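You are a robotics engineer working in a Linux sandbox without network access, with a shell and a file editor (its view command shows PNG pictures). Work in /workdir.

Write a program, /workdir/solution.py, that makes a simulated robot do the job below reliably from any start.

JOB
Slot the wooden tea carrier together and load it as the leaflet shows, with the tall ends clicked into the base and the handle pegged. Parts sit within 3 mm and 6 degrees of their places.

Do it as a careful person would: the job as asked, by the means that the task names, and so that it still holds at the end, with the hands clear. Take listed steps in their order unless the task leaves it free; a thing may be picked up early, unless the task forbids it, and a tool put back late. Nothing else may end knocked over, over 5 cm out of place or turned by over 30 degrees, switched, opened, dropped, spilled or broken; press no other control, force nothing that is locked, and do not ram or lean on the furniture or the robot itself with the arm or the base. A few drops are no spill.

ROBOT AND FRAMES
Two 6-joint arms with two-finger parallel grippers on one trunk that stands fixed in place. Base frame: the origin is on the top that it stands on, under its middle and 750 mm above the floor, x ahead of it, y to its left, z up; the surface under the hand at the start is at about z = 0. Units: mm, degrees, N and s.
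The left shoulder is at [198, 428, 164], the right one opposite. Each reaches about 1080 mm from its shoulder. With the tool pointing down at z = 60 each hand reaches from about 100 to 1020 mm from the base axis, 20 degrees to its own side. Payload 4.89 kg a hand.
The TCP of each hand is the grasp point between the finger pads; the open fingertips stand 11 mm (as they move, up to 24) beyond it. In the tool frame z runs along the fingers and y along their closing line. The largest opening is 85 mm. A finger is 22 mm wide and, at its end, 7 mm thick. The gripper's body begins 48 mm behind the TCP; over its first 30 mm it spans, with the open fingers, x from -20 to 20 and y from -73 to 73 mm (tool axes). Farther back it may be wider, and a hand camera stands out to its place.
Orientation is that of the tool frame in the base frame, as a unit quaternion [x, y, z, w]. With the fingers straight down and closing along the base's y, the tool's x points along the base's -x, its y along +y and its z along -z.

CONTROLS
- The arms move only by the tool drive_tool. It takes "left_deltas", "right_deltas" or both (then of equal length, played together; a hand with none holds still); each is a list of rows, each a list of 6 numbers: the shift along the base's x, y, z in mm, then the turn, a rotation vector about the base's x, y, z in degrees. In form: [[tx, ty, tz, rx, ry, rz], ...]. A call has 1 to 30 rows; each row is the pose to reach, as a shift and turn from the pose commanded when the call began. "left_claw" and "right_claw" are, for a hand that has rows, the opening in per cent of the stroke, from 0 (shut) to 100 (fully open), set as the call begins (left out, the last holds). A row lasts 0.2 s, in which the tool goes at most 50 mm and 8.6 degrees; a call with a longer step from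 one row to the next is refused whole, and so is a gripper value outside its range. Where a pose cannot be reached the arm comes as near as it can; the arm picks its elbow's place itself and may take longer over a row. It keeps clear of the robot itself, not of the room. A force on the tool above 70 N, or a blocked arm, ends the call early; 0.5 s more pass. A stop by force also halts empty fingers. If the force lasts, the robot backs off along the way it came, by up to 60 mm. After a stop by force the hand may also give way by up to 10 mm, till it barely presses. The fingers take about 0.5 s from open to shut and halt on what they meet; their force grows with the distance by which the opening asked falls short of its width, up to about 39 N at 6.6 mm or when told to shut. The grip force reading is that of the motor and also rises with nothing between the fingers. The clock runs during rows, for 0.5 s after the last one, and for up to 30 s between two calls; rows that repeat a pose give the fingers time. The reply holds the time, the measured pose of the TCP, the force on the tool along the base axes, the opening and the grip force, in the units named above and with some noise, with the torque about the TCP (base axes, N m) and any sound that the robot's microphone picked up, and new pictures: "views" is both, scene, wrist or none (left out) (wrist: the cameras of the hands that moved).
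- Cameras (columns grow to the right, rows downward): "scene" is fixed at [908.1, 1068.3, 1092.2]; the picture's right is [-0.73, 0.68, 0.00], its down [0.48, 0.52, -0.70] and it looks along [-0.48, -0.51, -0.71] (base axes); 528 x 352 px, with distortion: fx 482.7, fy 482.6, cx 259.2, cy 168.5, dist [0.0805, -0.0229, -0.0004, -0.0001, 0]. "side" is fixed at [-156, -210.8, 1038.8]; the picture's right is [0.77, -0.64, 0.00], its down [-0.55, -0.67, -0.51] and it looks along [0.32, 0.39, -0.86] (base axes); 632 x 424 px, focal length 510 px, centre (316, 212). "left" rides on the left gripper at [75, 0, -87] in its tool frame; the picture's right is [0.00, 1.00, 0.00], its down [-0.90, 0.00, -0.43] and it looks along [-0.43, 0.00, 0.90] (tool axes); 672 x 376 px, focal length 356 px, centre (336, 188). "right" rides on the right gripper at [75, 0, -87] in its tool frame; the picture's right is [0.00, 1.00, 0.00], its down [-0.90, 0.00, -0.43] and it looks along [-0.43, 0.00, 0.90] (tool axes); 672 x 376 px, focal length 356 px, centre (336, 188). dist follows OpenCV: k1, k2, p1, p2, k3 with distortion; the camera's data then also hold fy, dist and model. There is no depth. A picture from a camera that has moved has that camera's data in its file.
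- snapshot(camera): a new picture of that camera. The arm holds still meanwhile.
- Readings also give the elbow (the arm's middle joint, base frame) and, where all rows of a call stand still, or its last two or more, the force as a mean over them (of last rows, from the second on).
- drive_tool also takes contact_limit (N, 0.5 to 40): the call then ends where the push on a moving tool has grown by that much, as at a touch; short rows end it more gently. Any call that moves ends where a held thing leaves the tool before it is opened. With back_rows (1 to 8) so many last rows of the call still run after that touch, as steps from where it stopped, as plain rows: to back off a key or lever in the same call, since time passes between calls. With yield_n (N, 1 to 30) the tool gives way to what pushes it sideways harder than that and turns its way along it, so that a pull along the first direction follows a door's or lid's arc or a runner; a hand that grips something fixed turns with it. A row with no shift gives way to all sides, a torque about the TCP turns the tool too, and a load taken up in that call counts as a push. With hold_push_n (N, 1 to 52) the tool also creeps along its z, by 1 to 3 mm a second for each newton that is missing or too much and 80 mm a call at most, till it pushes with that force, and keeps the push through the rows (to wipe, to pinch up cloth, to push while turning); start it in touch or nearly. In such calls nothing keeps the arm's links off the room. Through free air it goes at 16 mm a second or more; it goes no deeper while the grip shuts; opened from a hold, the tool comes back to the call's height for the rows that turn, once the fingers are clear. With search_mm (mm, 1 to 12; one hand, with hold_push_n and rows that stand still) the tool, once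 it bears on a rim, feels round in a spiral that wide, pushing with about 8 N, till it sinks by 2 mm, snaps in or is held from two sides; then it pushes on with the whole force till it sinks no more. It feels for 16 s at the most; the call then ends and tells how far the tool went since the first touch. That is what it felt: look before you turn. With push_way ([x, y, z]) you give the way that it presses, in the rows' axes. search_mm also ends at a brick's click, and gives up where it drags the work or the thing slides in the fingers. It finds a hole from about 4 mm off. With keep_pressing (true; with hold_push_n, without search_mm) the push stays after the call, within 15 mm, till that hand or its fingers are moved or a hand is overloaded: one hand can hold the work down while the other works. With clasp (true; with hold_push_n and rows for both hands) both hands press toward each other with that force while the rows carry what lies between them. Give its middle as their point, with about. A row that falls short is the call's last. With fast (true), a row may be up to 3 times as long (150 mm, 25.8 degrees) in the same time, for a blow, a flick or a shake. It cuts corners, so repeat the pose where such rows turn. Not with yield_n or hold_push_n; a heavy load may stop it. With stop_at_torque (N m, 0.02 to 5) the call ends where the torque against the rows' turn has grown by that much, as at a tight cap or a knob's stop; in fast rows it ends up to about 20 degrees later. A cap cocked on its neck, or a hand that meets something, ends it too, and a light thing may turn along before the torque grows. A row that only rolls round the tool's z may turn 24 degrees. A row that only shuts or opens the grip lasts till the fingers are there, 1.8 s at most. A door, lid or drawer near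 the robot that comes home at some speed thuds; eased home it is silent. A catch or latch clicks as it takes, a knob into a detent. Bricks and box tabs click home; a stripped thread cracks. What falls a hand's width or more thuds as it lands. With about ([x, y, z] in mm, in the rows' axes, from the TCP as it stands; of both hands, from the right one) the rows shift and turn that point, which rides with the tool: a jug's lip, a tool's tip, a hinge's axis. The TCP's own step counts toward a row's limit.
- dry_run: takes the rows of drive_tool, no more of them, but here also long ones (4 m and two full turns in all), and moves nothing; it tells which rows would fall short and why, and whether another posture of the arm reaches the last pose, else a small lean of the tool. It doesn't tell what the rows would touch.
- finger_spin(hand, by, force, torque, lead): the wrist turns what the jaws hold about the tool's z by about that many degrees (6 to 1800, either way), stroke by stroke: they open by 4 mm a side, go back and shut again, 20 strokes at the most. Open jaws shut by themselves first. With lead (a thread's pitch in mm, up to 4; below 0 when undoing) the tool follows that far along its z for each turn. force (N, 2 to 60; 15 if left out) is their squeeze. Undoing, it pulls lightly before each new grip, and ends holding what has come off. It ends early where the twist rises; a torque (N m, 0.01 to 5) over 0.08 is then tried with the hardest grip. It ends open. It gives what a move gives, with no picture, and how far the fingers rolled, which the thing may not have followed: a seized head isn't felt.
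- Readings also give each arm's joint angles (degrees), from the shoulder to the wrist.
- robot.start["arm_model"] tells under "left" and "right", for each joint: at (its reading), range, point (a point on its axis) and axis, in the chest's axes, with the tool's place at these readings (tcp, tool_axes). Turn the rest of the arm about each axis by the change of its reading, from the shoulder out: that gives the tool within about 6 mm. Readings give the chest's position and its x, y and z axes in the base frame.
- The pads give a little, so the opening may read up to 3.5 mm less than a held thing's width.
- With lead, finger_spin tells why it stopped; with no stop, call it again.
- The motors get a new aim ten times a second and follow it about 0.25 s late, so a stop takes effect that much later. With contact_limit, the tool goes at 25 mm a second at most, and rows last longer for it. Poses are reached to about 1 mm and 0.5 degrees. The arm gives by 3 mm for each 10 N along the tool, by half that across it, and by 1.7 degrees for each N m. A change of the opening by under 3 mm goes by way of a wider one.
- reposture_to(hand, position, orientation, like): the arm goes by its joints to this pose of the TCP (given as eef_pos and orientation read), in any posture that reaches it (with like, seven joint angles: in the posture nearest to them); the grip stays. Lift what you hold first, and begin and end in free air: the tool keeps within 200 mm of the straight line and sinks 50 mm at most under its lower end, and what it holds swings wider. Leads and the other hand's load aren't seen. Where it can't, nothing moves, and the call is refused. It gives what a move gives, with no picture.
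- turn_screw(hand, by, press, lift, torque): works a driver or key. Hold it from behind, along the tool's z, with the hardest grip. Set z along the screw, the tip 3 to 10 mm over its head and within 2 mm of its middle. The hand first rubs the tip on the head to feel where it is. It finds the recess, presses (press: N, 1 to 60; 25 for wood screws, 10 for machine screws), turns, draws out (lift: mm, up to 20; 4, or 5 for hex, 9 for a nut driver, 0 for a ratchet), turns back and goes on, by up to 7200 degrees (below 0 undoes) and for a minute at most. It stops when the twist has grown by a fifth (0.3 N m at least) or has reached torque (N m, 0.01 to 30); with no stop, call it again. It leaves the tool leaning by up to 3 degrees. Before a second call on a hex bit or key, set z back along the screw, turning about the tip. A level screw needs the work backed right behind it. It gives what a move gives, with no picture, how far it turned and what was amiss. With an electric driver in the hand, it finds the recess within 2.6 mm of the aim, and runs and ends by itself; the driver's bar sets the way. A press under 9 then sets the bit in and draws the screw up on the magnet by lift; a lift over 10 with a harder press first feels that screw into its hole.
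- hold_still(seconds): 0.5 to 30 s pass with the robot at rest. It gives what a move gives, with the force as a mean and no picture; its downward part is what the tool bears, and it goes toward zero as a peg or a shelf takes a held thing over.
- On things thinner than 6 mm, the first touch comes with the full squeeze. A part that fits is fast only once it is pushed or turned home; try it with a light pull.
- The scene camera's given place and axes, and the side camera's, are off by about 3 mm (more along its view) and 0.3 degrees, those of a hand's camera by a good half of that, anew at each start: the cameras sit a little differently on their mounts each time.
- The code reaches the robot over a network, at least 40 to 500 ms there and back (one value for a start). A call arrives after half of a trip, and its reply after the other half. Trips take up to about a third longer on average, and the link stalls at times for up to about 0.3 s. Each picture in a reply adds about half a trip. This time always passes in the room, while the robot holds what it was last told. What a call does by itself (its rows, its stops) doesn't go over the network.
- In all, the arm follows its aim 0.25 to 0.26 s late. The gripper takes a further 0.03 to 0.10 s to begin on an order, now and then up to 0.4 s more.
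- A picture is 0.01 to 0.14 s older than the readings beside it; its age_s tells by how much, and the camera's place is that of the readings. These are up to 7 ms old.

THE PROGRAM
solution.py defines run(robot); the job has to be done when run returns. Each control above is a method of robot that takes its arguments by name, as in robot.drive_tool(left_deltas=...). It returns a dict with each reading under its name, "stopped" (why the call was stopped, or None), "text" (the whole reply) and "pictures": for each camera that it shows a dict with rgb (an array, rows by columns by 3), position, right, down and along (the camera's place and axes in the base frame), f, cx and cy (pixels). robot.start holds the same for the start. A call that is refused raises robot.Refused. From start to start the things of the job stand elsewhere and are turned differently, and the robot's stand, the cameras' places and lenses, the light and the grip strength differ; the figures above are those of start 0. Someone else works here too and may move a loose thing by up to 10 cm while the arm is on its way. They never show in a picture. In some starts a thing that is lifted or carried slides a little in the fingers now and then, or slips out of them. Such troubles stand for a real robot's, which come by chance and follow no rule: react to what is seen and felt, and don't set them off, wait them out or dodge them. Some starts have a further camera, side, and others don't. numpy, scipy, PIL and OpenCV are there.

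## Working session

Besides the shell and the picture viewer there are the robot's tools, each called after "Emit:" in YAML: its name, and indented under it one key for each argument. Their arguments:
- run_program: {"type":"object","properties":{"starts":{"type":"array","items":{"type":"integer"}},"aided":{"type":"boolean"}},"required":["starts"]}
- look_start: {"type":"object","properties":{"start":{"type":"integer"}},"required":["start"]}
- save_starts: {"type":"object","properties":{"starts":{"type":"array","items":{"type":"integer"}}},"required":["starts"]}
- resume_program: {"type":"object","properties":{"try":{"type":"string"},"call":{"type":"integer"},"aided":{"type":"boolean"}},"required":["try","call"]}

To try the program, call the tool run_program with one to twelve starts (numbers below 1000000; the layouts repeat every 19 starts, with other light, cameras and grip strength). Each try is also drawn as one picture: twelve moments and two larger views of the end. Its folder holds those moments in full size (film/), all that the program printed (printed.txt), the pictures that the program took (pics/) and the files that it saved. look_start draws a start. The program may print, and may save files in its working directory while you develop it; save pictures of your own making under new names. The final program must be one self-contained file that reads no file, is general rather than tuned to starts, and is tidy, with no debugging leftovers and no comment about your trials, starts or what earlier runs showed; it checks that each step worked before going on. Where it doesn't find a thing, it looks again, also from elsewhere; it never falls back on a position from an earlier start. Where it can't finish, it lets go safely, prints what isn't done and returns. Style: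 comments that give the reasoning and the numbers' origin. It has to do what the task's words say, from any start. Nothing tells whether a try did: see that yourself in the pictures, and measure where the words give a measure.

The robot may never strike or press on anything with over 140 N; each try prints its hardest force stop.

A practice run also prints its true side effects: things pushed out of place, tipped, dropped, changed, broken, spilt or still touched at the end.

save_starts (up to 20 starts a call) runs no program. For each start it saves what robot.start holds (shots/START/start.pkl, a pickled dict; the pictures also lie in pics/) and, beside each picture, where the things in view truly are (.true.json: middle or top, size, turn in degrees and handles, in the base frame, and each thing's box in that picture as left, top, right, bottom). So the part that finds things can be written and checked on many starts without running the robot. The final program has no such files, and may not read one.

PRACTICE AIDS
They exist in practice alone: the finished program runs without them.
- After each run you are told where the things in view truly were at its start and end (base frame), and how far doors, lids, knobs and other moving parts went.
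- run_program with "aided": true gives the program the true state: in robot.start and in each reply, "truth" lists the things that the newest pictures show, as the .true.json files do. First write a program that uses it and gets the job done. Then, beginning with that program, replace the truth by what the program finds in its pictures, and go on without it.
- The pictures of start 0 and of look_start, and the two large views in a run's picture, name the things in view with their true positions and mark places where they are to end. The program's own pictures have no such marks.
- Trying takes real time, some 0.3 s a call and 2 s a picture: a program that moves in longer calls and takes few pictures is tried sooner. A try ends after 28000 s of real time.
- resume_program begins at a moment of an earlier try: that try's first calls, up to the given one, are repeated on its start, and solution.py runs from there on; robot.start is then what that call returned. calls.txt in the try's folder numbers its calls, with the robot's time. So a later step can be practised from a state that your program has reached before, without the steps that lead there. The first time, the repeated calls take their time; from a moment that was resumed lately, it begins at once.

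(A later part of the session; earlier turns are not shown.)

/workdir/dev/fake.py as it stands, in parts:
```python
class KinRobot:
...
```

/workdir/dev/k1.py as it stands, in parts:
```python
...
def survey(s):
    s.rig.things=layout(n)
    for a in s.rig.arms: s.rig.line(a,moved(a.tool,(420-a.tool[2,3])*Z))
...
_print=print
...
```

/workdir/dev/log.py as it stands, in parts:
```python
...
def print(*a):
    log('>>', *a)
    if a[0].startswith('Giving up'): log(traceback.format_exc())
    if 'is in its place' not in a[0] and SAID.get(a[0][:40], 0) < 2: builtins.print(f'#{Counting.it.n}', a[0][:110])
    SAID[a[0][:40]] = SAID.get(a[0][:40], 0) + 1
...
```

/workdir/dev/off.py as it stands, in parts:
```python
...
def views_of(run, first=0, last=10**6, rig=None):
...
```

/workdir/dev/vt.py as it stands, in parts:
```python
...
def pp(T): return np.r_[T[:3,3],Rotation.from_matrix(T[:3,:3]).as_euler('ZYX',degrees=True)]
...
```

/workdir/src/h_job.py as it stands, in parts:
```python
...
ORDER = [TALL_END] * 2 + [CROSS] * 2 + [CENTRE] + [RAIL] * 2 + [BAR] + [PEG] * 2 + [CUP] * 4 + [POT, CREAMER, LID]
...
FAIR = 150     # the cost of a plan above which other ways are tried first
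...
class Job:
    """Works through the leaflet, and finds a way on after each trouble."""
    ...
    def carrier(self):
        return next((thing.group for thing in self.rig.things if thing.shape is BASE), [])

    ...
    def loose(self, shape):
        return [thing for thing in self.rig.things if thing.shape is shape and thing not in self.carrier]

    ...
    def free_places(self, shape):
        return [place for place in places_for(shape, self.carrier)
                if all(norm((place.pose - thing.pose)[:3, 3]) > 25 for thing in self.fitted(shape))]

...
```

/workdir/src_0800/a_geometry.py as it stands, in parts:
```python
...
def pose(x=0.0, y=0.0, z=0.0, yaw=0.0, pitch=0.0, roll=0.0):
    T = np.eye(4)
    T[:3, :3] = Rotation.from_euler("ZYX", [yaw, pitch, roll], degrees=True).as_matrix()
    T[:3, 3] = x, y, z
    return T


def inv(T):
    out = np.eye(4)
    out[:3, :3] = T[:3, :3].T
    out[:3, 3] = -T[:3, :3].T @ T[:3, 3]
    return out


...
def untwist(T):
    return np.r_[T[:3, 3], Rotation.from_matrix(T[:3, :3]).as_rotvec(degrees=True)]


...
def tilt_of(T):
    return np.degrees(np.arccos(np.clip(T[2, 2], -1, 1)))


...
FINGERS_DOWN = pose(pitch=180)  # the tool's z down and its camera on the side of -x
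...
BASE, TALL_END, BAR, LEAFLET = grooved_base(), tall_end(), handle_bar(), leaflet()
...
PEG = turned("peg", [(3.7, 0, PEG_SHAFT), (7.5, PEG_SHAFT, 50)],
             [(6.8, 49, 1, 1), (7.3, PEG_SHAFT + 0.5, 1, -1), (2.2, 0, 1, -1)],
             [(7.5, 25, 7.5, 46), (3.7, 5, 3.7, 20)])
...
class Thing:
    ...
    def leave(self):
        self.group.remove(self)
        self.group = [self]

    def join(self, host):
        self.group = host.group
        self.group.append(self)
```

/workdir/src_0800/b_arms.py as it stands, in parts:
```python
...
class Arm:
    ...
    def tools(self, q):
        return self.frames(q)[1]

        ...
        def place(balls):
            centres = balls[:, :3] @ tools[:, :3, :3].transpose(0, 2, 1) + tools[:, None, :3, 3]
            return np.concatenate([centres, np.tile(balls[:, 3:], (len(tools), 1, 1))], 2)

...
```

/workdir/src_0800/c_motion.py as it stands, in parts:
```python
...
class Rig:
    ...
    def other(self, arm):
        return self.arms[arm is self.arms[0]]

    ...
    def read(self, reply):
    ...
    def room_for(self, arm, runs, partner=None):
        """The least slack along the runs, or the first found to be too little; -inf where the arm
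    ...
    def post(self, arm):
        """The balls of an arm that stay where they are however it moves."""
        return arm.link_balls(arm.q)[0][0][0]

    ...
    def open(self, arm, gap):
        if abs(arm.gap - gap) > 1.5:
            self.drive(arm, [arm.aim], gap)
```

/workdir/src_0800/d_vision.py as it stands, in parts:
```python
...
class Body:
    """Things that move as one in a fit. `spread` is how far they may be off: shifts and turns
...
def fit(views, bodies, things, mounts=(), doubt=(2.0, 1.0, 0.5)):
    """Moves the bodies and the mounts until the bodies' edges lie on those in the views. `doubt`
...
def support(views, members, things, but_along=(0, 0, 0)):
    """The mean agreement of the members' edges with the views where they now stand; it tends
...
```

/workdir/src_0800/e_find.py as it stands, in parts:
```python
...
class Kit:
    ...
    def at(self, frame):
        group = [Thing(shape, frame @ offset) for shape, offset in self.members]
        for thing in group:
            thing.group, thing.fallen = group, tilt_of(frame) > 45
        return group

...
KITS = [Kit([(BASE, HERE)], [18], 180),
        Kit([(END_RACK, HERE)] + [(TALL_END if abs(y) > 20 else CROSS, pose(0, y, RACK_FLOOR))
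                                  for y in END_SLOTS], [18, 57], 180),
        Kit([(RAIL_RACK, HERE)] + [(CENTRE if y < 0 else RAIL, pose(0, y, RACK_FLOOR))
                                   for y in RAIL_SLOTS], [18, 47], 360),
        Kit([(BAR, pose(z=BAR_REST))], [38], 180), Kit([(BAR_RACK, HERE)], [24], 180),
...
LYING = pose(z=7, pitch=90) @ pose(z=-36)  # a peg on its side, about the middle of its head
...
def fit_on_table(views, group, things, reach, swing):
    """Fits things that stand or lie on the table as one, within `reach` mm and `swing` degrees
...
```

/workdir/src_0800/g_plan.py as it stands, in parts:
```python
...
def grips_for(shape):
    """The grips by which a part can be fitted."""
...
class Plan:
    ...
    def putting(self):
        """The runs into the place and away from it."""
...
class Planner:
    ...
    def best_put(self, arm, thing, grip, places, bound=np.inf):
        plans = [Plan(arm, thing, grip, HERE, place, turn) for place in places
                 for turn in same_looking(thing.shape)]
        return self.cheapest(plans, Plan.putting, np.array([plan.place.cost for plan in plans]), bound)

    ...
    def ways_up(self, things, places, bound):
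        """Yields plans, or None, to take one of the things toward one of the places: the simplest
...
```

```bash
cd /workdir; grep -n "def rack" -A16 src/a_geometry.py; cat > x/l1.py <<'E'
exec(open('/workdir/dev/off.py').read())
rig,views=views_of('043_start149',0,120)
kit=KITS[1].at(pose(275,409,0,-94))
things=kit
for k in (47,54,56,66,68,80,82,91,93,101,103):
    v=views[k]
    g=KITS[1].at(pose(275,409,0,-94))
    s=fit_on_table([v],g,g,9,3)
    out=f'{k} rack {pp(g[0].pose)[[0,1,3]]} s={s:.2f}'
    for t in g[1:]:
        if t.shape is not TALL_END: continue
        T=t.pose; sc=[]
        rolls=np.arange(-8,8.1,0.5)
        for r in rolls:
            t.pose=T@pose(roll=r); sc.append(support([v],[t],g))
        t.pose=T
        b=Body([t],[0.3,0.3,0,1,0,0.2]); fit([v],[b],g); old=untwist(inv(T)@t.pose)[3]
        t.pose=T
        out+=f' | y={T[1,3]:.0f} best roll {rolls[np.argmax(sc)]} ({max(sc):.2f} vs {sc[16]:.2f}) oldfit {old:.1f}'
    print(out)
E
python3 x/l1.py
```

```text
337:def rack(name, half_x, half_y, height, slots=(), half_slot=0):
338-    """A block with 10 mm slots along x; only the edges of its top show."""
339-    edges = outline_edges(mirrored([(half_x, -half_y), (half_x, half_y)]), 2, 0, height)
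340-    for y in slots:
341-        edges += outline_edges(mirrored([(half_slot, y - 5), (half_slot, y + 5)]), 2, 0, height, hole=True)
342-    return Shape(name, [block(-half_x, half_x, -half_y, half_y, 0, height)],
343-                 edges=[edge for edge in edges if edge[3][2] > 0])
344-
345-
346-def leaflet():
347-    """420 x 300 mm, leaning back at 60 degrees over a foot 200 deep; origin under its lower edge."""
348-    corners = [(0, -210, 2), (0, 210, 2), (150, 210, 262), (150, -210, 262)]
349-    face = np.array([-0.866, 0, 0.5])
350-    edges = [(corners[i - 1], corners[i], face, face) for i in range(4)]
351-    return Shape("leaflet", [Solid([(0, 0), (200, 0), (152, 262), (149, 262)], 1, -210, 210)],
352-                 edges=edges, pitch=8)
353-
47 rack [277.83 402.18 -90.78] s=-0.01 | y=403 best roll 1.5 (-0.03 vs -0.04) oldfit 1.3 | y=401 best roll -2.5 (0.02 vs -0.01) oldfit -0.3
54 rack [276.88 407.74 -91.48] s=-0.05 | y=409 best roll 2.0 (0.06 vs 0.04) oldfit 1.4 | y=406 best roll 7.5 (-0.05 vs -0.11) oldfit -0.4
56 rack [276.58 417.27 -93.65] s=0.01 | y=421 best roll -7.0 (0.09 vs 0.09) oldfit 1.6 | y=413 best roll -7.0 (-0.02 vs -0.07) oldfit 0.1
66 rack [272.74 417.93 -96.39] s=0.02 | y=425 best roll 0.0 (-0.05 vs -0.05) oldfit 0.1 | y=411 best roll 8.0 (0.13 vs 0.10) oldfit -0.1
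68 rack [270.29 402.16 -95.98] s=-0.01 | y=408 best roll 0.0 (-0.02 vs -0.02) oldfit 0.2 | y=396 best roll -7.0 (0.03 vs 0.00) oldfit 0.2
80 rack [266.18 404.84 -91.33] s=0.01 | y=406 best roll 0.0 (0.02 vs 0.02) oldfit 0.7 | y=403 best roll 3.0 (0.07 vs 0.01) oldfit -0.4
82 rack [271.14 405.45 -92.88] s=-0.00 | y=408 best roll 7.5 (0.05 vs -0.06) oldfit 0.2 | y=402 best roll 7.5 (0.06 vs 0.04) oldfit -0.9
91 rack [273.22 405.85 -95.65] s=-0.02 | y=412 best roll 6.0 (0.12 vs -0.03) oldfit -1.8 | y=400 best roll 8.0 (-0.03 vs -0.06) oldfit -0.6
93 rack [269.05 406.39 -94.73] s=0.01 | y=411 best roll -0.5 (0.09 vs 0.08) oldfit 1.1 | y=401 best roll 8.0 (-0.00 vs -0.06) oldfit 0.4
101 rack [273.04 401.6  -92.48] s=0.04 | y=404 best roll 1.0 (0.12 vs 0.12) oldfit -0.2 | y=399 best roll 8.0 (-0.03 vs -0.10) oldfit 0.2
103 rack [273.47 413.35 -91.27] s=-0.00 | y=415 best roll -4.0 (0.08 vs 0.06) oldfit -0.4 | y=412 best roll 7.5 (-0.02 vs -0.07) oldfit -0.0
```

View /workdir/runs/043_start184/film.png

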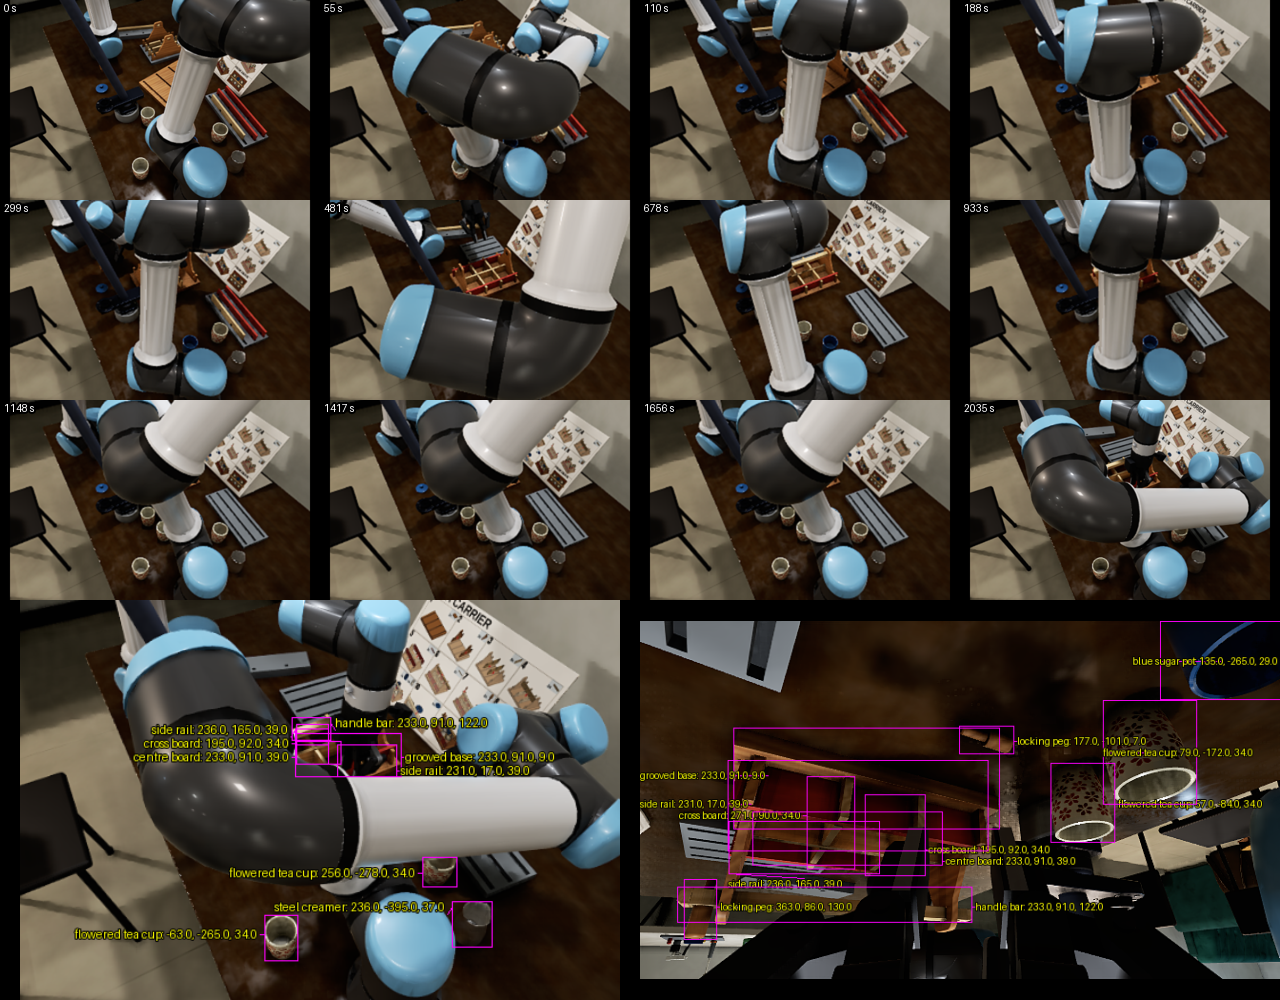

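```bash
cd /workdir; sed -i 's/pose(275,409,0,-94)/pose(275,409,0,-4)/g' x/l1.py; python3 x/l1.py; cat dev/k9.py; cat dev/kall.sh; ls runs/043_start184/pics | grep png | tail -150 | tr '\n' ' '
```

```text
47 rack [278.23 411.01  -3.03] s=0.47 | y=351 best roll -4.0 (0.30 vs 0.15) oldfit -1.3 | y=471 best roll 0.0 (0.61 vs 0.61) oldfit -0.1
54 rack [285.5  412.84  -2.97] s=0.56 | y=353 best roll -4.5 (0.44 vs 0.30) oldfit -0.2 | y=473 best roll 0.0 (0.71 vs 0.71) oldfit -0.2
56 rack [276.52 412.98  -2.89] s=0.30 | y=353 best roll -5.5 (0.36 vs 0.32) oldfit -0.6 | y=473 best roll -0.5 (0.12 vs 0.08) oldfit -0.5
66 rack [279.34 412.09  -3.13] s=0.48 | y=352 best roll -4.5 (0.49 vs 0.10) oldfit -0.9 | y=472 best roll 0.0 (0.66 vs 0.66) oldfit -0.4
68 rack [279.52 412.    -3.12] s=0.45 | y=352 best roll -4.5 (0.47 vs 0.13) oldfit -0.6 | y=472 best roll -0.5 (0.59 vs 0.58) oldfit -0.5
80 rack [279.12 413.09  -2.55] s=0.33 | y=353 best roll -5.0 (0.45 vs 0.07) oldfit -0.9 | y=473 best roll -0.5 (0.54 vs 0.45) oldfit -0.7
82 rack [279.4  412.69  -2.87] s=0.33 | y=353 best roll -5.0 (0.45 vs 0.04) oldfit -1.0 | y=473 best roll -0.5 (0.59 vs 0.37) oldfit -0.9
91 rack [284.   413.78  -2.9 ] s=0.36 | y=354 best roll -6.5 (0.46 vs 0.03) oldfit -1.2 | y=474 best roll -0.5 (0.59 vs 0.40) oldfit -0.5
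93 rack [283.71 413.5   -2.81] s=0.39 | y=354 best roll -6.5 (0.43 vs 0.10) oldfit -0.6 | y=473 best roll -0.5 (0.61 vs 0.40) oldfit -0.7
101 rack [284.24 412.81  -2.9 ] s=0.52 | y=353 best roll -6.0 (0.30 vs 0.03) oldfit -0.7 | y=473 best roll 0.0 (0.65 vs 0.65) oldfit 0.0
103 rack [283.81 412.97  -2.93] s=0.51 | y=353 best roll -5.5 (0.24 vs 0.00) oldfit 0.1 | y=473 best roll 0.0 (0.67 vs 0.67) oldfit 0.0
"k9.py: layout 13 with the carrier forced to a pose; saves the state at the first want of a plan"
import sys; __name__='lib'; exec(open('/workdir/dev/k1.py').read())
n=13; at=pose(*map(float,sys.argv[1:3]),0,float(sys.argv[3]))
def survey(s):
    s.rig.things=layout(n)
    for t in s.rig.things:
        if t.shape is BASE: t.pose=at
    for a in s.rig.arms: s.rig.line(a,moved(a.tool,(420-a.tool[2,3])*Z))
Eyes.survey=survey; Job.roomy=lambda *a: True
_sc=Job.shift_carrier
def sc(s,good):
    ids={id(v):k for k,v in globals().items() if isinstance(v,(type,Shape,Thing))}; ids[id(s.rig.robot)]='ROBOT'
    class P(pickle.Pickler):
        def persistent_id(s,o): return ids.get(id(o))
    os.makedirs(f'/workdir/runs/k9_start{n}',exist_ok=True); P(open(f'/workdir/runs/k9_start{n}/state_0.pkl','wb')).dump((s,None))
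    t0=time.time(); r=_sc(s,good); out.append(f'[shift {r} {time.time()-t0:.0f}s]'); return r
Job.shift_carrier=sc
import os
rb=KinRobot(n); out=[]; t0=time.time(); run(rb); _print(f'{time.time()-t0:.0f}s',re.sub(r' \(T\[[^]]*\]\)','',' '.join(out)) if (re:=__import__('re')) else '')
#!/bin/bash
# kinematic job on the given layouts, two at a time
cd /workdir; printf '%s\n' "$@" | OMP_NUM_THREADS=1 xargs -P2 -I{} sh -c 'timeout ${TMO:-200} python3 dev/k1.py {} 2>&1 | tail -3 | sed "s/ (T\[[^]]*\])//g" | cut -c1-900 || true'
1352_left.png 137_right.png 139_right.png 149_right.png 154_left.png 155_right.png 162_right.png 163_left.png 173_right.png 175_right.png 186_right.png 190_left.png 191_right.png 197_right.png 198_left.png 205_right.png 207_right.png 218_right.png 223_left.png 224_right.png 233_right.png 234_left.png 241_right.png 243_right.png 254_right.png 259_left.png 260_right.png 267_right.png 268_left.png 276_right.png 278_right.png 286_right.png 291_left.png 292_right.png 299_right.png 300_left.png 308_left.png 310_left.png 318_left.png 320_right.png 326_right.png 328_right.png 329_left.png 336_right.png 338_right.png 339_left.png 345_right.png 347_right.png 348_left.png 355_right.png 357_right.png 358_left.png 364_right.png 366_right.png 367_left.png 373_right.png 375_right.png 376_left.png 384_left.png 385_right.png 389_right.png 391_right.png 398_right.png 403_left.png 404_right.png 418_right.png 419_left.png 422_right.png 427_right.png 429_right.png 438_right.png 441_right.png 488_right.png 536_right.png 584_right.png 589_left.png 590_right.png 637_left.png 638_right.png 646_left.png 647_right.png 656_right.png 659_left.png 663_left.png 665_left.png 678_right.png 679_left.png 687_left.png 690_left.png 692_left.png 694_left.png 705_right.png 706_left.png 716_left.png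 719_left.png 722_left.png 724_left.png 736_right.png 737_left.png 747_left.png 750_left.png 753_left.png 755_left.png 766_right.png 767_left.png 776_left.png 779_left.png 781_left.png 784_left.png 793_right.png 794_left.png 803_left.png 806_left.png 809_left.png 811_left.png 824_right.png 825_left.png 834_left.png 837_left.png 840_left.png 842_left.png 854_right.png 855_left.png 864_left.png 868_left.png 870_left.png 882_right.png 883_left.png 892_left.png 895_left.png 897_left.png 906_right.png 907_left.png 917_left.png 920_left.png 923_left.png 925_left.png 937_right.png 938_left.png 947_left.png 950_left.png 953_left.png 955_left.png 968_right.png 969_left.png 978_left.png 981_left.png 984_left.png 986_left.png 999_right.png 
```

```bash
cd /workdir; grep -n "KEEP_OUT" -B3 -A8 src/b_arms.py src/c_motion.py src/a_geometry.py | grep -v "^--" | head -60; cat dev/k1.py | head -90
```

```text
src/c_motion.py-12-TABLE_X = -90.0, 680.0  # a load stays over this part of the table, in case it slips
src/c_motion.py-13-
src/c_motion.py-14-# Where the arms do not go: the chairs behind the table and the wall beyond it.
src/c_motion.py:15:KEEP_OUT = [Thing(Shape("chairs", [block(-900, -260, -1200, 1200, -300, 200)]), np.eye(4)),
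src/c_motion.py-16-            Thing(Shape("wall", [block(860, 1200, -1500, 1500, -300, 1500)]), np.eye(4)),
src/c_motion.py-17-            Thing(MAST, np.eye(4))]
src/c_motion.py-18-GROUND = Thing(Shape("table", [block(-130, 700, -900, 900, -30, 0)]), np.eye(4))
src/c_motion.py-19-
src/c_motion.py-20-
src/c_motion.py-21-def sweep(poses, shift=12.0, turn=4.0):
src/c_motion.py-22-    """Poses close enough together to check the straight runs between the given ones."""
src/c_motion.py-23-    out = [poses[0]]
src/c_motion.py-107-        trunk = np.concatenate([column, upper], 1)
src/c_motion.py-108-        things = [thing for thing in self.things if thing not in (arm.held, other.held)]
src/c_motion.py-109-        partner = other.all_balls(other.q) if partner is None else partner
src/c_motion.py:110:        bounds = [thing for thing in KEEP_OUT if thing not in run.bearing]
src/c_motion.py-111-        gaps = [gaps_to(things, links) - 8,
src/c_motion.py-112-                gaps_to([t for t in things if t not in run.gripped], hand) - run.margin,
src/c_motion.py-113-                gaps_to([t for t in things if t not in (*run.gripped, *run.bearing)], load)
src/c_motion.py-114-                - run.margin,
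src/c_motion.py:115:                gaps_to(KEEP_OUT, links) - 24,
src/c_motion.py:116:                np.minimum(gaps_to(KEEP_OUT, hand), gaps_to(bounds, load)) - run.margin - 5,
src/c_motion.py-117-                gaps_between(hand, trunk) - run.guard,
src/c_motion.py-118-                gaps_between(np.concatenate([fore, wrist], 1), column) - run.guard,
src/c_motion.py-119-                gaps_between(end, fore) - 10,
src/c_motion.py-120-                gaps_between(np.concatenate([links, hand], 1), partner) - run.guard,
src/c_motion.py-121-                np.minimum(gaps_between(load, trunk), gaps_between(load, partner)) - run.margin - 5,
src/c_motion.py-122-                (links[..., 2] - links[..., 3]).min(1) - 20,
src/c_motion.py-123-                (hand[..., 2] - hand[..., 3]).min(1) - min(run.margin, 10) + 1]
src/c_motion.py-124-        if run.load:
src/c_motion.py-159-    def touching(self, thing):
src/c_motion.py-160-        """A thing and those that it stands on or leans against, as nearly as they can be seen."""
src/c_motion.py-161-        near = 7 if thing.fallen else 4
src/c_motion.py:162:        return [other for other in self.things + KEEP_OUT if gaps_to([other], thing.balls[None])[0] < near]
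src/c_motion.py-163-
src/c_motion.py-164-    def post(self, arm):
src/c_motion.py-165-        """The balls of an arm that stay where they are however it moves."""
src/c_motion.py-166-        return arm.link_balls(arm.q)[0][0][0]
src/c_motion.py-167-
src/c_motion.py-168-    # --- planning ---
src/c_motion.py-169-
src/c_motion.py-170-    def free(self, arm, path, allowance):
"whole job on the kinematic stand-in, with seeing and feeling left out"
import warnings; warnings.simplefilter('ignore')
exec(open('/workdir/dev/vt.py').read()); exec(open('/workdir/dev/fake.py').read())
def look(s,arm):
    s.robot.pics+=1
    return Sight(arm,s.rig.other(arm),arm.tool,arm.q,s.robot.start['pictures'][arm.name])
Eyes.look=look; Eyes.confirm=lambda *a,**k: True
def fit(*a,**k): pass
def support(*a,**k): return 1
Hands.measure=lambda *a,**k: None
def lower(s,plan): s.rig.clicks+=plan.thing.shape is TALL_END; s.rig.line(plan.arm,plan.putting()[0].poses[-1]); return True
Hands.lower=lower; Hands.slide=lambda s,p: lower(s,p); Hands.peg=lambda s,p: lower(s,p); Hands.peg_top=lambda *a: 0
Job.inspect=lambda s: setattr(s,"inspected",True); Job.error_of=lambda *a: 0
_grasp=Hands.grasp
def grasp(s,plan,r):
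    s.rig.robot.width=plan.grip.width
    lean=np.degrees(np.arccos(-plan.grasp[2,2]))
    out.append(f'{plan.thing.name[:3]}:{plan.arm.name[0]}'+(f'{lean:.0f}' if lean>1 else '')+('>?' if plan.place is None else '>T' if plan.place.host is GROUND else '')+(f'>{pp(inv(plan.thing.pose)@plan.place.pose)[[0,1,3]].round()}' if plan.place and plan.thing.group[0].shape is BASE else ''))
    return _grasp(s,plan,r)
Hands.grasp=grasp
_watch=Hands.watch
def watch(s,plan,**a):
    v=_watch(s,plan,**a)
    if v and a: out.append('(T%s)'%(inv(plan.thing.pose)@v[0].camera)[:3,3].round())
    if not v: out.append('(noview%s)'%('T' if a else ''))
    return v
Hands.watch=watch
def survey(s):
    s.rig.things=layout(n)
    for a in s.rig.arms: s.rig.line(a,moved(a.tool,(420-a.tool[2,3])*Z))
Eyes.survey=survey
_print=print
def print(*a,**k):
    if not a[0].startswith('The'): out.append('<<'+a[0]+'>>')
PATIENCE=1
if __name__=='__main__':
  for n in map(int,sys.argv[1:]):
    rb=KinRobot(n); out=[]; t0=time.time(); run(rb)
    _print(n,f'{time.time()-t0:.0f}s calls {rb.calls} rows {rb.rows} pics {rb.pics}',' '.join(out),flush=True)
```

```bash
cd /workdir; cat src/c_motion.py | sed -n 1,260p
```

```text
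# ---------------------------------------------------------------------------------------------
# Moving
# ---------------------------------------------------------------------------------------------

ROW_SHIFT, ROW_TURN = 45.0, 8.0  # a little under what a row may do
TRAVEL_MARGIN = 20.0   # to things, for fast moves: these cut corners by some 10 mm
ROBOT_MARGIN = 26.0    # the robot's own guard stops the arm at about 20 mm by this model
OVER_ALL = 165.0       # above the tallest thing that somebody may move (a tall end, 142)
TUCKED = -20, 55, 35, 90, 0  # the joints after the first: the hand 640 high, 220 from the column
TABLE_X = -90.0, 680.0  # a load stays over this part of the table, in case it slips

# Where the arms do not go: the chairs behind the table and the wall beyond it.
KEEP_OUT = [Thing(Shape("chairs", [block(-900, -260, -1200, 1200, -300, 200)]), np.eye(4)),
            Thing(Shape("wall", [block(860, 1200, -1500, 1500, -300, 1500)]), np.eye(4)),
            Thing(MAST, np.eye(4))]
GROUND = Thing(Shape("table", [block(-130, 700, -900, 900, -30, 0)]), np.eye(4))


def sweep(poses, shift=12.0, turn=4.0):
    """Poses close enough together to check the straight runs between the given ones."""
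    out = [poses[0]]
    for start, end in zip(poses, poses[1:]):
        step = delta(start, end)
        count = int(np.ceil(max(norm(step[:3]) / shift, norm(step[3:]) / turn, 1)))
        out += [between(start, end, (i + 1) / count) for i in range(count)]
    return np.array(out)


def camera_pose(picture):
    T = np.eye(4)
    T[:3] = np.array([picture[key] for key in ("right", "down", "along", "position")]).T
    T[:3, :3] = Rotation.from_matrix(T[:3, :3]).as_matrix()
    return T


def eased(length):
    """Shares of a run that is `length` full rows long; it starts and ends with short rows."""
    count = int(np.ceil(length + min(1.6, 3 * length) + 1e-6))
    steps = np.minimum(0.25 + 0.4 * np.minimum(np.arange(count), np.arange(count)[::-1]), 1)
    while steps.sum() < length:
        steps = np.insert(steps, len(steps) // 2, 1.0)
    return np.cumsum(steps) / steps.sum()


class Run:
    """Straight runs of the tool close to things, with the opening and the load that it has.

    `gripped` may touch the fingers, and `bearing` may touch the load. The margins are those to
    things and to the robot itself.
    """

    def __init__(self, poses, gap, load=None, gripped=(), bearing=(), margin=2.0, guard=ROBOT_MARGIN):
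        self.poses, self.gap, self.load = poses, gap, load
        self.gripped, self.bearing, self.margin, self.guard = gripped, bearing, margin, guard


class Rig:
    """The two arms among the things on the table."""

    def __init__(self, robot):
        self.robot, start = robot, robot.start
        chest = np.array(start["chest position"])
        self.arms = [Arm(name, start["arm_model"][name], chest) for name in ("left", "right")]
        self.things = []
        self.clicks = 0  # the catches that were heard to take, less those heard to let go
        self.random = np.random.default_rng(0)
        self.read(start)
        for arm in self.arms:
            arm.aim = arm.tool
            arm.lens = inv(arm.tool) @ camera_pose(start["pictures"][arm.name])

    def other(self, arm):
        return self.arms[arm is self.arms[0]]

    def listen(self, reply):
        for line in reply.get("text", "").splitlines():
            if line.startswith("heard"):
                self.clicks += line.count("snap") - line.count("pop")
        return reply

    def read(self, reply):
        for arm in self.arms:
            arm.tool = np.eye(4)
            arm.tool[:3, :3] = Rotation.from_quat(reply[arm.name + "_orientation"]).as_matrix()
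            arm.tool[:3, 3] = reply[arm.name + "_eef_pos"] + arm.level * Z
            arm.q = np.delete(reply[arm.name + "_joint angles"], 2)
            arm.gap = min(reply[arm.name + "_finger_gap"], OPEN)
            if arm.held:
                arm.held.pose = arm.tool @ arm.grip
        return reply

    # --- room ---

    def slack(self, arm, q, run=None, partner=None):
        """For rows of angles, the clearance beyond what is needed; below 0 they are not free.

        Without a run, the hand is as it is now and needs room to travel. `partner` gives
        the other arm's balls where it is not to be taken as it stands.
        """
        run = run or Run(None, arm.gap, arm.load, margin=TRAVEL_MARGIN)
        other = self.other(arm)
        (column, upper, fore, wrist), tools = arm.link_balls(q)
        hand, load = arm.carried_balls(tools, run.gap, run.load)
        links, end = np.concatenate([upper, fore, wrist], 1), np.concatenate([hand, load], 1)
        trunk = np.concatenate([column, upper], 1)
        things = [thing for thing in self.things if thing not in (arm.held, other.held)]
        partner = other.all_balls(other.q) if partner is None else partner
        bounds = [thing for thing in KEEP_OUT if thing not in run.bearing]
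        gaps = [gaps_to(things, links) - 8,
                gaps_to([t for t in things if t not in run.gripped], hand) - run.margin,
                gaps_to([t for t in things if t not in (*run.gripped, *run.bearing)], load)
                - run.margin,
                gaps_to(KEEP_OUT, links) - 24,
                np.minimum(gaps_to(KEEP_OUT, hand), gaps_to(bounds, load)) - run.margin - 5,
                gaps_between(hand, trunk) - run.guard,
                gaps_between(np.concatenate([fore, wrist], 1), column) - run.guard,
                gaps_between(end, fore) - 10,
                gaps_between(np.concatenate([links, hand], 1), partner) - run.guard,
                np.minimum(gaps_between(load, trunk), gaps_between(load, partner)) - run.margin - 5,
                (links[..., 2] - links[..., 3]).min(1) - 20,
                (hand[..., 2] - hand[..., 3]).min(1) - min(run.margin, 10) + 1]
        if run.load:
            middle = (tools @ run.load[1])[:, 0] @ np.r_[run.load[0].middle, 1]
            gaps += [middle - TABLE_X[0], TABLE_X[1] - middle]
            if not run.bearing:
                gaps.append((load[..., 2] - load[..., 3]).min(1) - run.margin)
        return np.min(gaps, 0)

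    def least_slack(self, arm):
        """A plan that was free for a thing on the table has to hold when it sits a little
        differently in the hand; the last part of its way is made by feel."""
        return -4.0 if arm.held else 0.0

    def room_for(self, arm, runs, partner=None):
        """The least slack along the runs, or the first found to be too little; -inf where the arm
        cannot follow them."""
        angles = [arm.solve(sweep(run.poses)) for run in runs]
        if any(np.isnan(q).any() or np.abs(np.diff(q, axis=0)).max(initial=0) > 40 for q in angles):
            return -np.inf
        least = np.inf
        for run, q in zip(runs, angles):
            for part in (q[-1:], q[:-1]):  # the end is the likeliest to be tight
                if len(part) and least >= self.least_slack(arm):
                    least = min(least, self.slack(arm, part, run, partner).min())
        return least

    @contextlib.contextmanager
    def imagining(self, without=(), besides=()):
        """Plans for a while as if some things were gone, or others there."""
        things = self.things
        self.things = [thing for thing in things if thing not in without] + list(besides)
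        try:
            yield
        finally:
            self.things = things

    def touching(self, thing):
        """A thing and those that it stands on or leans against, as nearly as they can be seen."""
        near = 7 if thing.fallen else 4
        return [other for other in self.things + KEEP_OUT if gaps_to([other], thing.balls[None])[0] < near]

    def post(self, arm):
        """The balls of an arm that stay where they are however it moves."""
        return arm.link_balls(arm.q)[0][0][0]

    # --- planning ---

    def free(self, arm, path, allowance):
        """Whether a path of straight legs in joint space is free."""
        for start, end in zip(path, path[1:]):
            q = beads(start, end, 3.0)
            for part in (q[1::5], np.delete(q, np.s_[1::5], 0)):
                if not len(part):
                    continue
                # An end that is itself tight may be left or neared, but not made tighter.
                allowed = np.min([np.where(norm(part - at) < 25, spare, 0) for at, spare in allowance], 0)
                if (self.slack(arm, part) < allowed).any():
                    return False
        return True

    def route(self, arm, goal, wander):
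        """Joint angles from here to the goal: straight, else up and over, else with the swing of
        the first joint apart, else by wandering."""
        start = arm.q
        allowance = [(q, min(self.slack(arm, q)[0] - 2, 0)) for q in (start, goal)]
        if self.free(arm, [start, goal], allowance):
            return [start, goal]
        ends = arm.tools(np.array([start, goal]))
        detours = [arm.solve([moved(T, max(height - T[2, 3], 0) * Z) for T in ends])
                   for height in (300, 380, 460, 540)]
        detours += [[np.r_[start[0], goal[1:]]], [np.r_[goal[0], start[1:]]]]
        for detour in detours:
            path = [start, *detour, goal]
            if not np.isnan(detour).any() and self.free(arm, path, allowance):
                return path
        trees = [[start]], [[goal]]  # each entry is a path from the tree's root
        for turn in range(wander):
            if turn % 2:  # beside or above an end, for the narrow ways out of it
                end, (x, y, z, yaw) = ends[self.random.integers(2)], self.random.normal(0, (70, 70, 70, 30))
                tool = pose(*end[:3, 3] + (x, y, abs(z)), yaw) @ moved(end, -end[:3, 3])
            else:
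                heading, yaw, out, height = self.random.uniform((-180, -180, 250, 250), (180, 180, 700, 600))
                tool = tool_at(*arm.hub[:2] + out * pose(yaw=heading)[:2, 0], height, yaw)
            q = arm.solve(tool)[0]
            if np.isnan(q[0]) or self.slack(arm, q)[0] < 0:
                continue
            reached = []
            for tree in trees:
                near = sorted(tree, key=lambda path: norm(path[-1] - q))[:3]
                path = next((p for p in near if self.free(arm, [p[-1], q], allowance)), None)
                if path:
                    tree.append(path + [q])
                    reached.append(path)
            if len(reached) == 2:
                return reached[0] + [q] + reached[1][::-1]
        return None

    def rests(self, arm):
        """Joint angles in which the idle arm can wait, the nearest first."""
        swings = sorted(range(-160, 161, 16), key=lambda swing: abs(swing - arm.q[0]))
        return [np.r_[swing, TUCKED] for swing in swings]

    def clear_of(self, arm, runs):
        """A test of whether the other arm, at given angles, leaves this one room for the runs."""
        angles = np.vstack([arm.solve(sweep(run.poses, 30, 10)) for run in runs])
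        body = arm.bare_balls(angles, max(run.gap for run in runs))
        loads = [arm.carried_balls(sweep(run.poses, 30, 10), run.gap, run.load)[1] for run in runs]

        def clear(q):
            partner = self.other(arm).all_balls(q)
            return (gaps_between(body, partner).min() > runs[0].guard + 2
                    and all(gaps_between(load, partner).min() > 9 for load in loads))

        return clear

    def rests_for(self, arm, runs):
        """Yields the other arm's rests that leave this one room for the runs."""
        other, clear = self.other(arm), self.clear_of(arm, runs)
        for q in self.rests(other):
            if clear(q) and self.slack(other, q, partner=self.post(arm))[0] >= 0:
                yield q

    def way_to(self, arm, goal, rests, wander):
        """(arm, path) for the other arm to one of its rests, and for this one to the goal."""
        other = self.other(arm)
        here = other.q
        for rest in rests:
            if rest is here or self.slack(other, rest)[0] >= 0:
                aside = [here] if rest is here else self.route(other, rest, wander // 4)
                if aside:
                    other.q = rest
                    path = self.route(arm, goal, wander)
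                    other.q = here
                    if path:
                        return [(other, aside), (arm, path)]
                wander //= 2
        return None
```

```bash
cd /workdir; grep -n "MAST" -B2 -A4 src/a_geometry.py src/b_arms.py | head -30; cat > x/p1.py <<'E'
import sys; __name__='lib'; exec(open('/workdir/dev/k1.py').read())
def build(job,at):
    base=job.carrier[0]; base.pose=at
    for shape in ORDER[:8]:
        t=job.loose(shape)[0]; p=job.free_places(shape)[0]; t.leave(); t.pose=p.pose; t.join(p.host); job.places[t]=p.at
def costs(job):
    peg=job.loose(PEG)[0]; res=[]
    pl=job.free_places(PEG)
    for k in (0,2):
        best=(np.inf,)
        for arm in job.rig.arms:
            for g in grips_for(PEG):
                c,p=job.planner.best_put(arm,peg,g,pl[k:k+2],best[0]-g.cost)
                if p: best=(c+g.cost,arm.name[0],g.cost,p.place.drop,round(job.rig.room_for(arm,p.putting(),job.rig.post(job.rig.other(arm))),1),round(tilt_of(p.tools()[-1]@FINGERS_DOWN)))
        res.append((pl[k].pose[:2,3].round(),np.round(best[0],0),best[1:]))
    return res
n=13
for x,y,yaw in [(233,91,-2),(248,91,-2),(263,88,-2),(280,85,-2),(233,110,-2),(233,91,10),(233,91,-14)]:
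    rb=KinRobot(n); job=Job(rb); job.eyes.survey(); build(job,pose(x,y,0,yaw)); t0=time.time()
    _print((x,y,yaw),costs(job),f'{time.time()-t0:.1f}s')
E
python3 x/p1.py
```

```text
src/a_geometry.py-399-
src/a_geometry.py-400-# The camera mast between the arms: foot, bracket and pole.
src/a_geometry.py:401:MAST = Shape("mast", [drum(56, 0, 75), block(-120, 80, -34, 34, 70, 112),
src/a_geometry.py-402-                      Solid([(-21, 100), (15, 100), (-210, 1050), (-246, 1050)], 1, -18, 18)])
src/a_geometry.py-403-
src/a_geometry.py-404-
src/a_geometry.py-405-class Thing:
(233, 91, -2) [(array([103.,  96.]), np.float64(17.0), ('l', 0, 0, np.float64(1.8), 0)), (array([363.,  86.]), np.float64(17.0), ('l', 0, 0, np.float64(1.8), 0))] 1.3s
(248, 91, -2) [(array([118.,  96.]), np.float64(17.0), ('l', 0, 0, np.float64(1.8), 0)), (array([378.,  86.]), np.float64(17.0), ('l', 0, 0, np.float64(1.8), 0))] 1.3s
(263, 88, -2) [(array([133.,  93.]), np.float64(17.0), ('l', 0, 0, np.float64(1.8), 0)), (array([393.,  83.]), np.float64(17.0), ('l', 0, 0, np.float64(1.8), 0))] 1.3s
(280, 85, -2) [(array([150.,  90.]), np.float64(17.0), ('l', 0, 0, np.float64(1.8), 0)), (array([410.,  80.]), np.float64(17.0), ('l', 0, 0, np.float64(1.8), 0))] 1.3s
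(233, 110, -2) [(array([103., 115.]), np.float64(17.0), ('l', 0, 0, np.float64(1.8), 0)), (array([363., 105.]), np.float64(17.0), ('l', 0, 0, np.float64(1.8), 0))] 1.3s
(233, 91, 10) [(array([105.,  68.]), np.float64(18.0), ('r', 0, 0, np.float64(1.8), 0)), (array([361., 114.]), np.float64(17.0), ('l', 0, 0, np.float64(1.8), 0))] 1.4s
(233, 91, -14) [(array([107., 122.]), np.float64(17.0), ('l', 0, 0, np.float64(1.8), 0)), (array([359.,  60.]), np.float64(17.0), ('l', 0, 0, np.float64(1.8), 0))] 1.3s
```

```bash
cd /workdir; cat > x/m2.py <<'E'
import cv2, numpy as np
d='runs/043_start184/pics/'
names=['419_left','438_right','441_right','488_right','536_right','589_left','590_right','637_left','638_right','646_left','647_right','659_left']
ims=[]
for n in names:
    im=cv2.imread(d+n+'.png'); im=np.clip((im/255.)**0.7*255,0,255).astype('uint8'); cv2.putText(im,n,(5,20),0,0.7,(0,255,255),2); ims.append(im)
cv2.imwrite('x/m2.png',np.vstack([np.hstack(ims[i:i+3]) for i in (0,3,6,9)]))
E
python3 x/m2.py
```

```text
(no output)
```

View /workdir/x/m2.png

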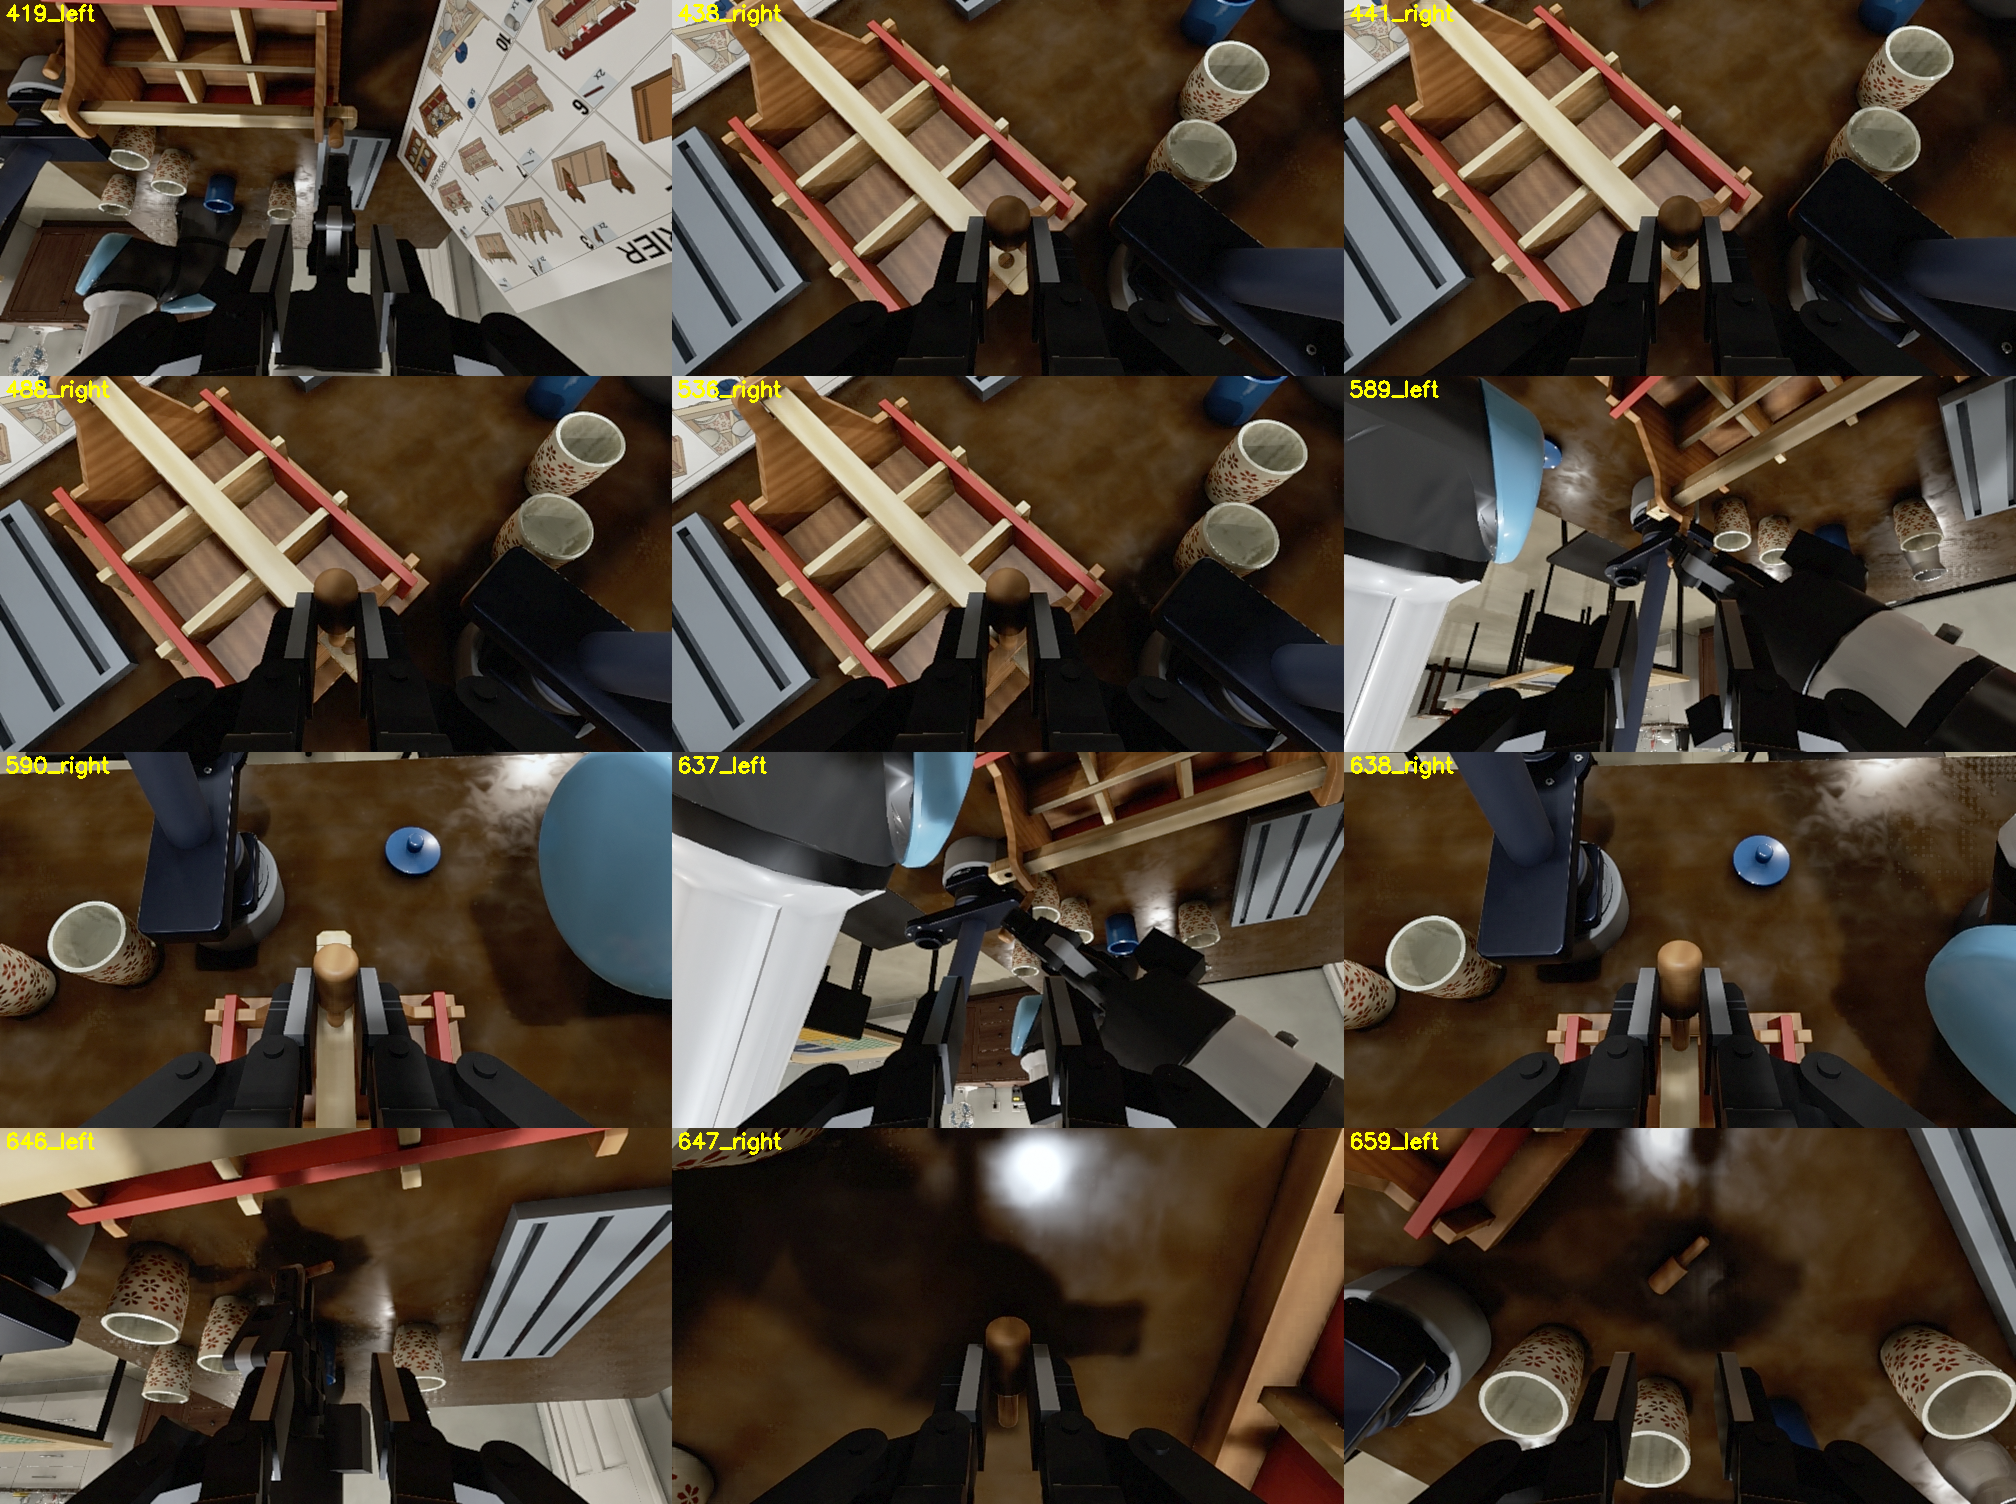

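```bash
cd /workdir; cat > x/m2.py <<'E'
import cv2, numpy as np
d='runs/043_start184/pics/'
names=['663_left','665_left','678_right','679_left','687_left','690_left','694_left','705_right','706_left','716_left','736_right','747_left']
ims=[]
for n in names:
    im=cv2.imread(d+n+'.png'); im=np.clip((im/255.)**0.7*255,0,255).astype('uint8'); cv2.putText(im,n,(5,20),0,0.7,(0,255,255),2); ims.append(im)
cv2.imwrite('x/m2.png',np.vstack([np.hstack(ims[i:i+3]) for i in (0,3,6,9)]))
E
python3 x/m2.py
cat > x/p2.py <<'E'
exec(open('/workdir/x/p1.py').read().split('n=13')[0])
n=13
for yaw in (0,45,130,200,290):
    rb=KinRobot(n); job=Job(rb); job.eyes.survey(); build(job,pose(233,91,0,-2))
    a,b=sorted(job.loose(PEG),key=lambda t:-t.pose[0,3]); p=max(job.free_places(PEG),key=lambda p:p.pose[0,3]); a.pose=p.pose; a.join(p.host)
    b.pose=pose(177,-101,0,yaw)@LYING; b.fallen=True
    t0=time.time(); plan=next(filter(None,job.planner.ways_up([b],job.free_places(PEG),FAIR)),None)
    _print(yaw,plan and (plan.arm.name,plan.grip.cost,plan.grip.rough,plan.place is not None),f'{time.time()-t0:.1f}s')
E
python3 x/p2.py
```

```text
0 ('left', 40, False, True) 0.6s
45 ('left', 50, False, True) 0.2s
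130 ('left', 112.5, True, False) 2.4s
200 ('right', 112.5, True, False) 0.6s
290 ('left', 40, False, True) 0.2s
```

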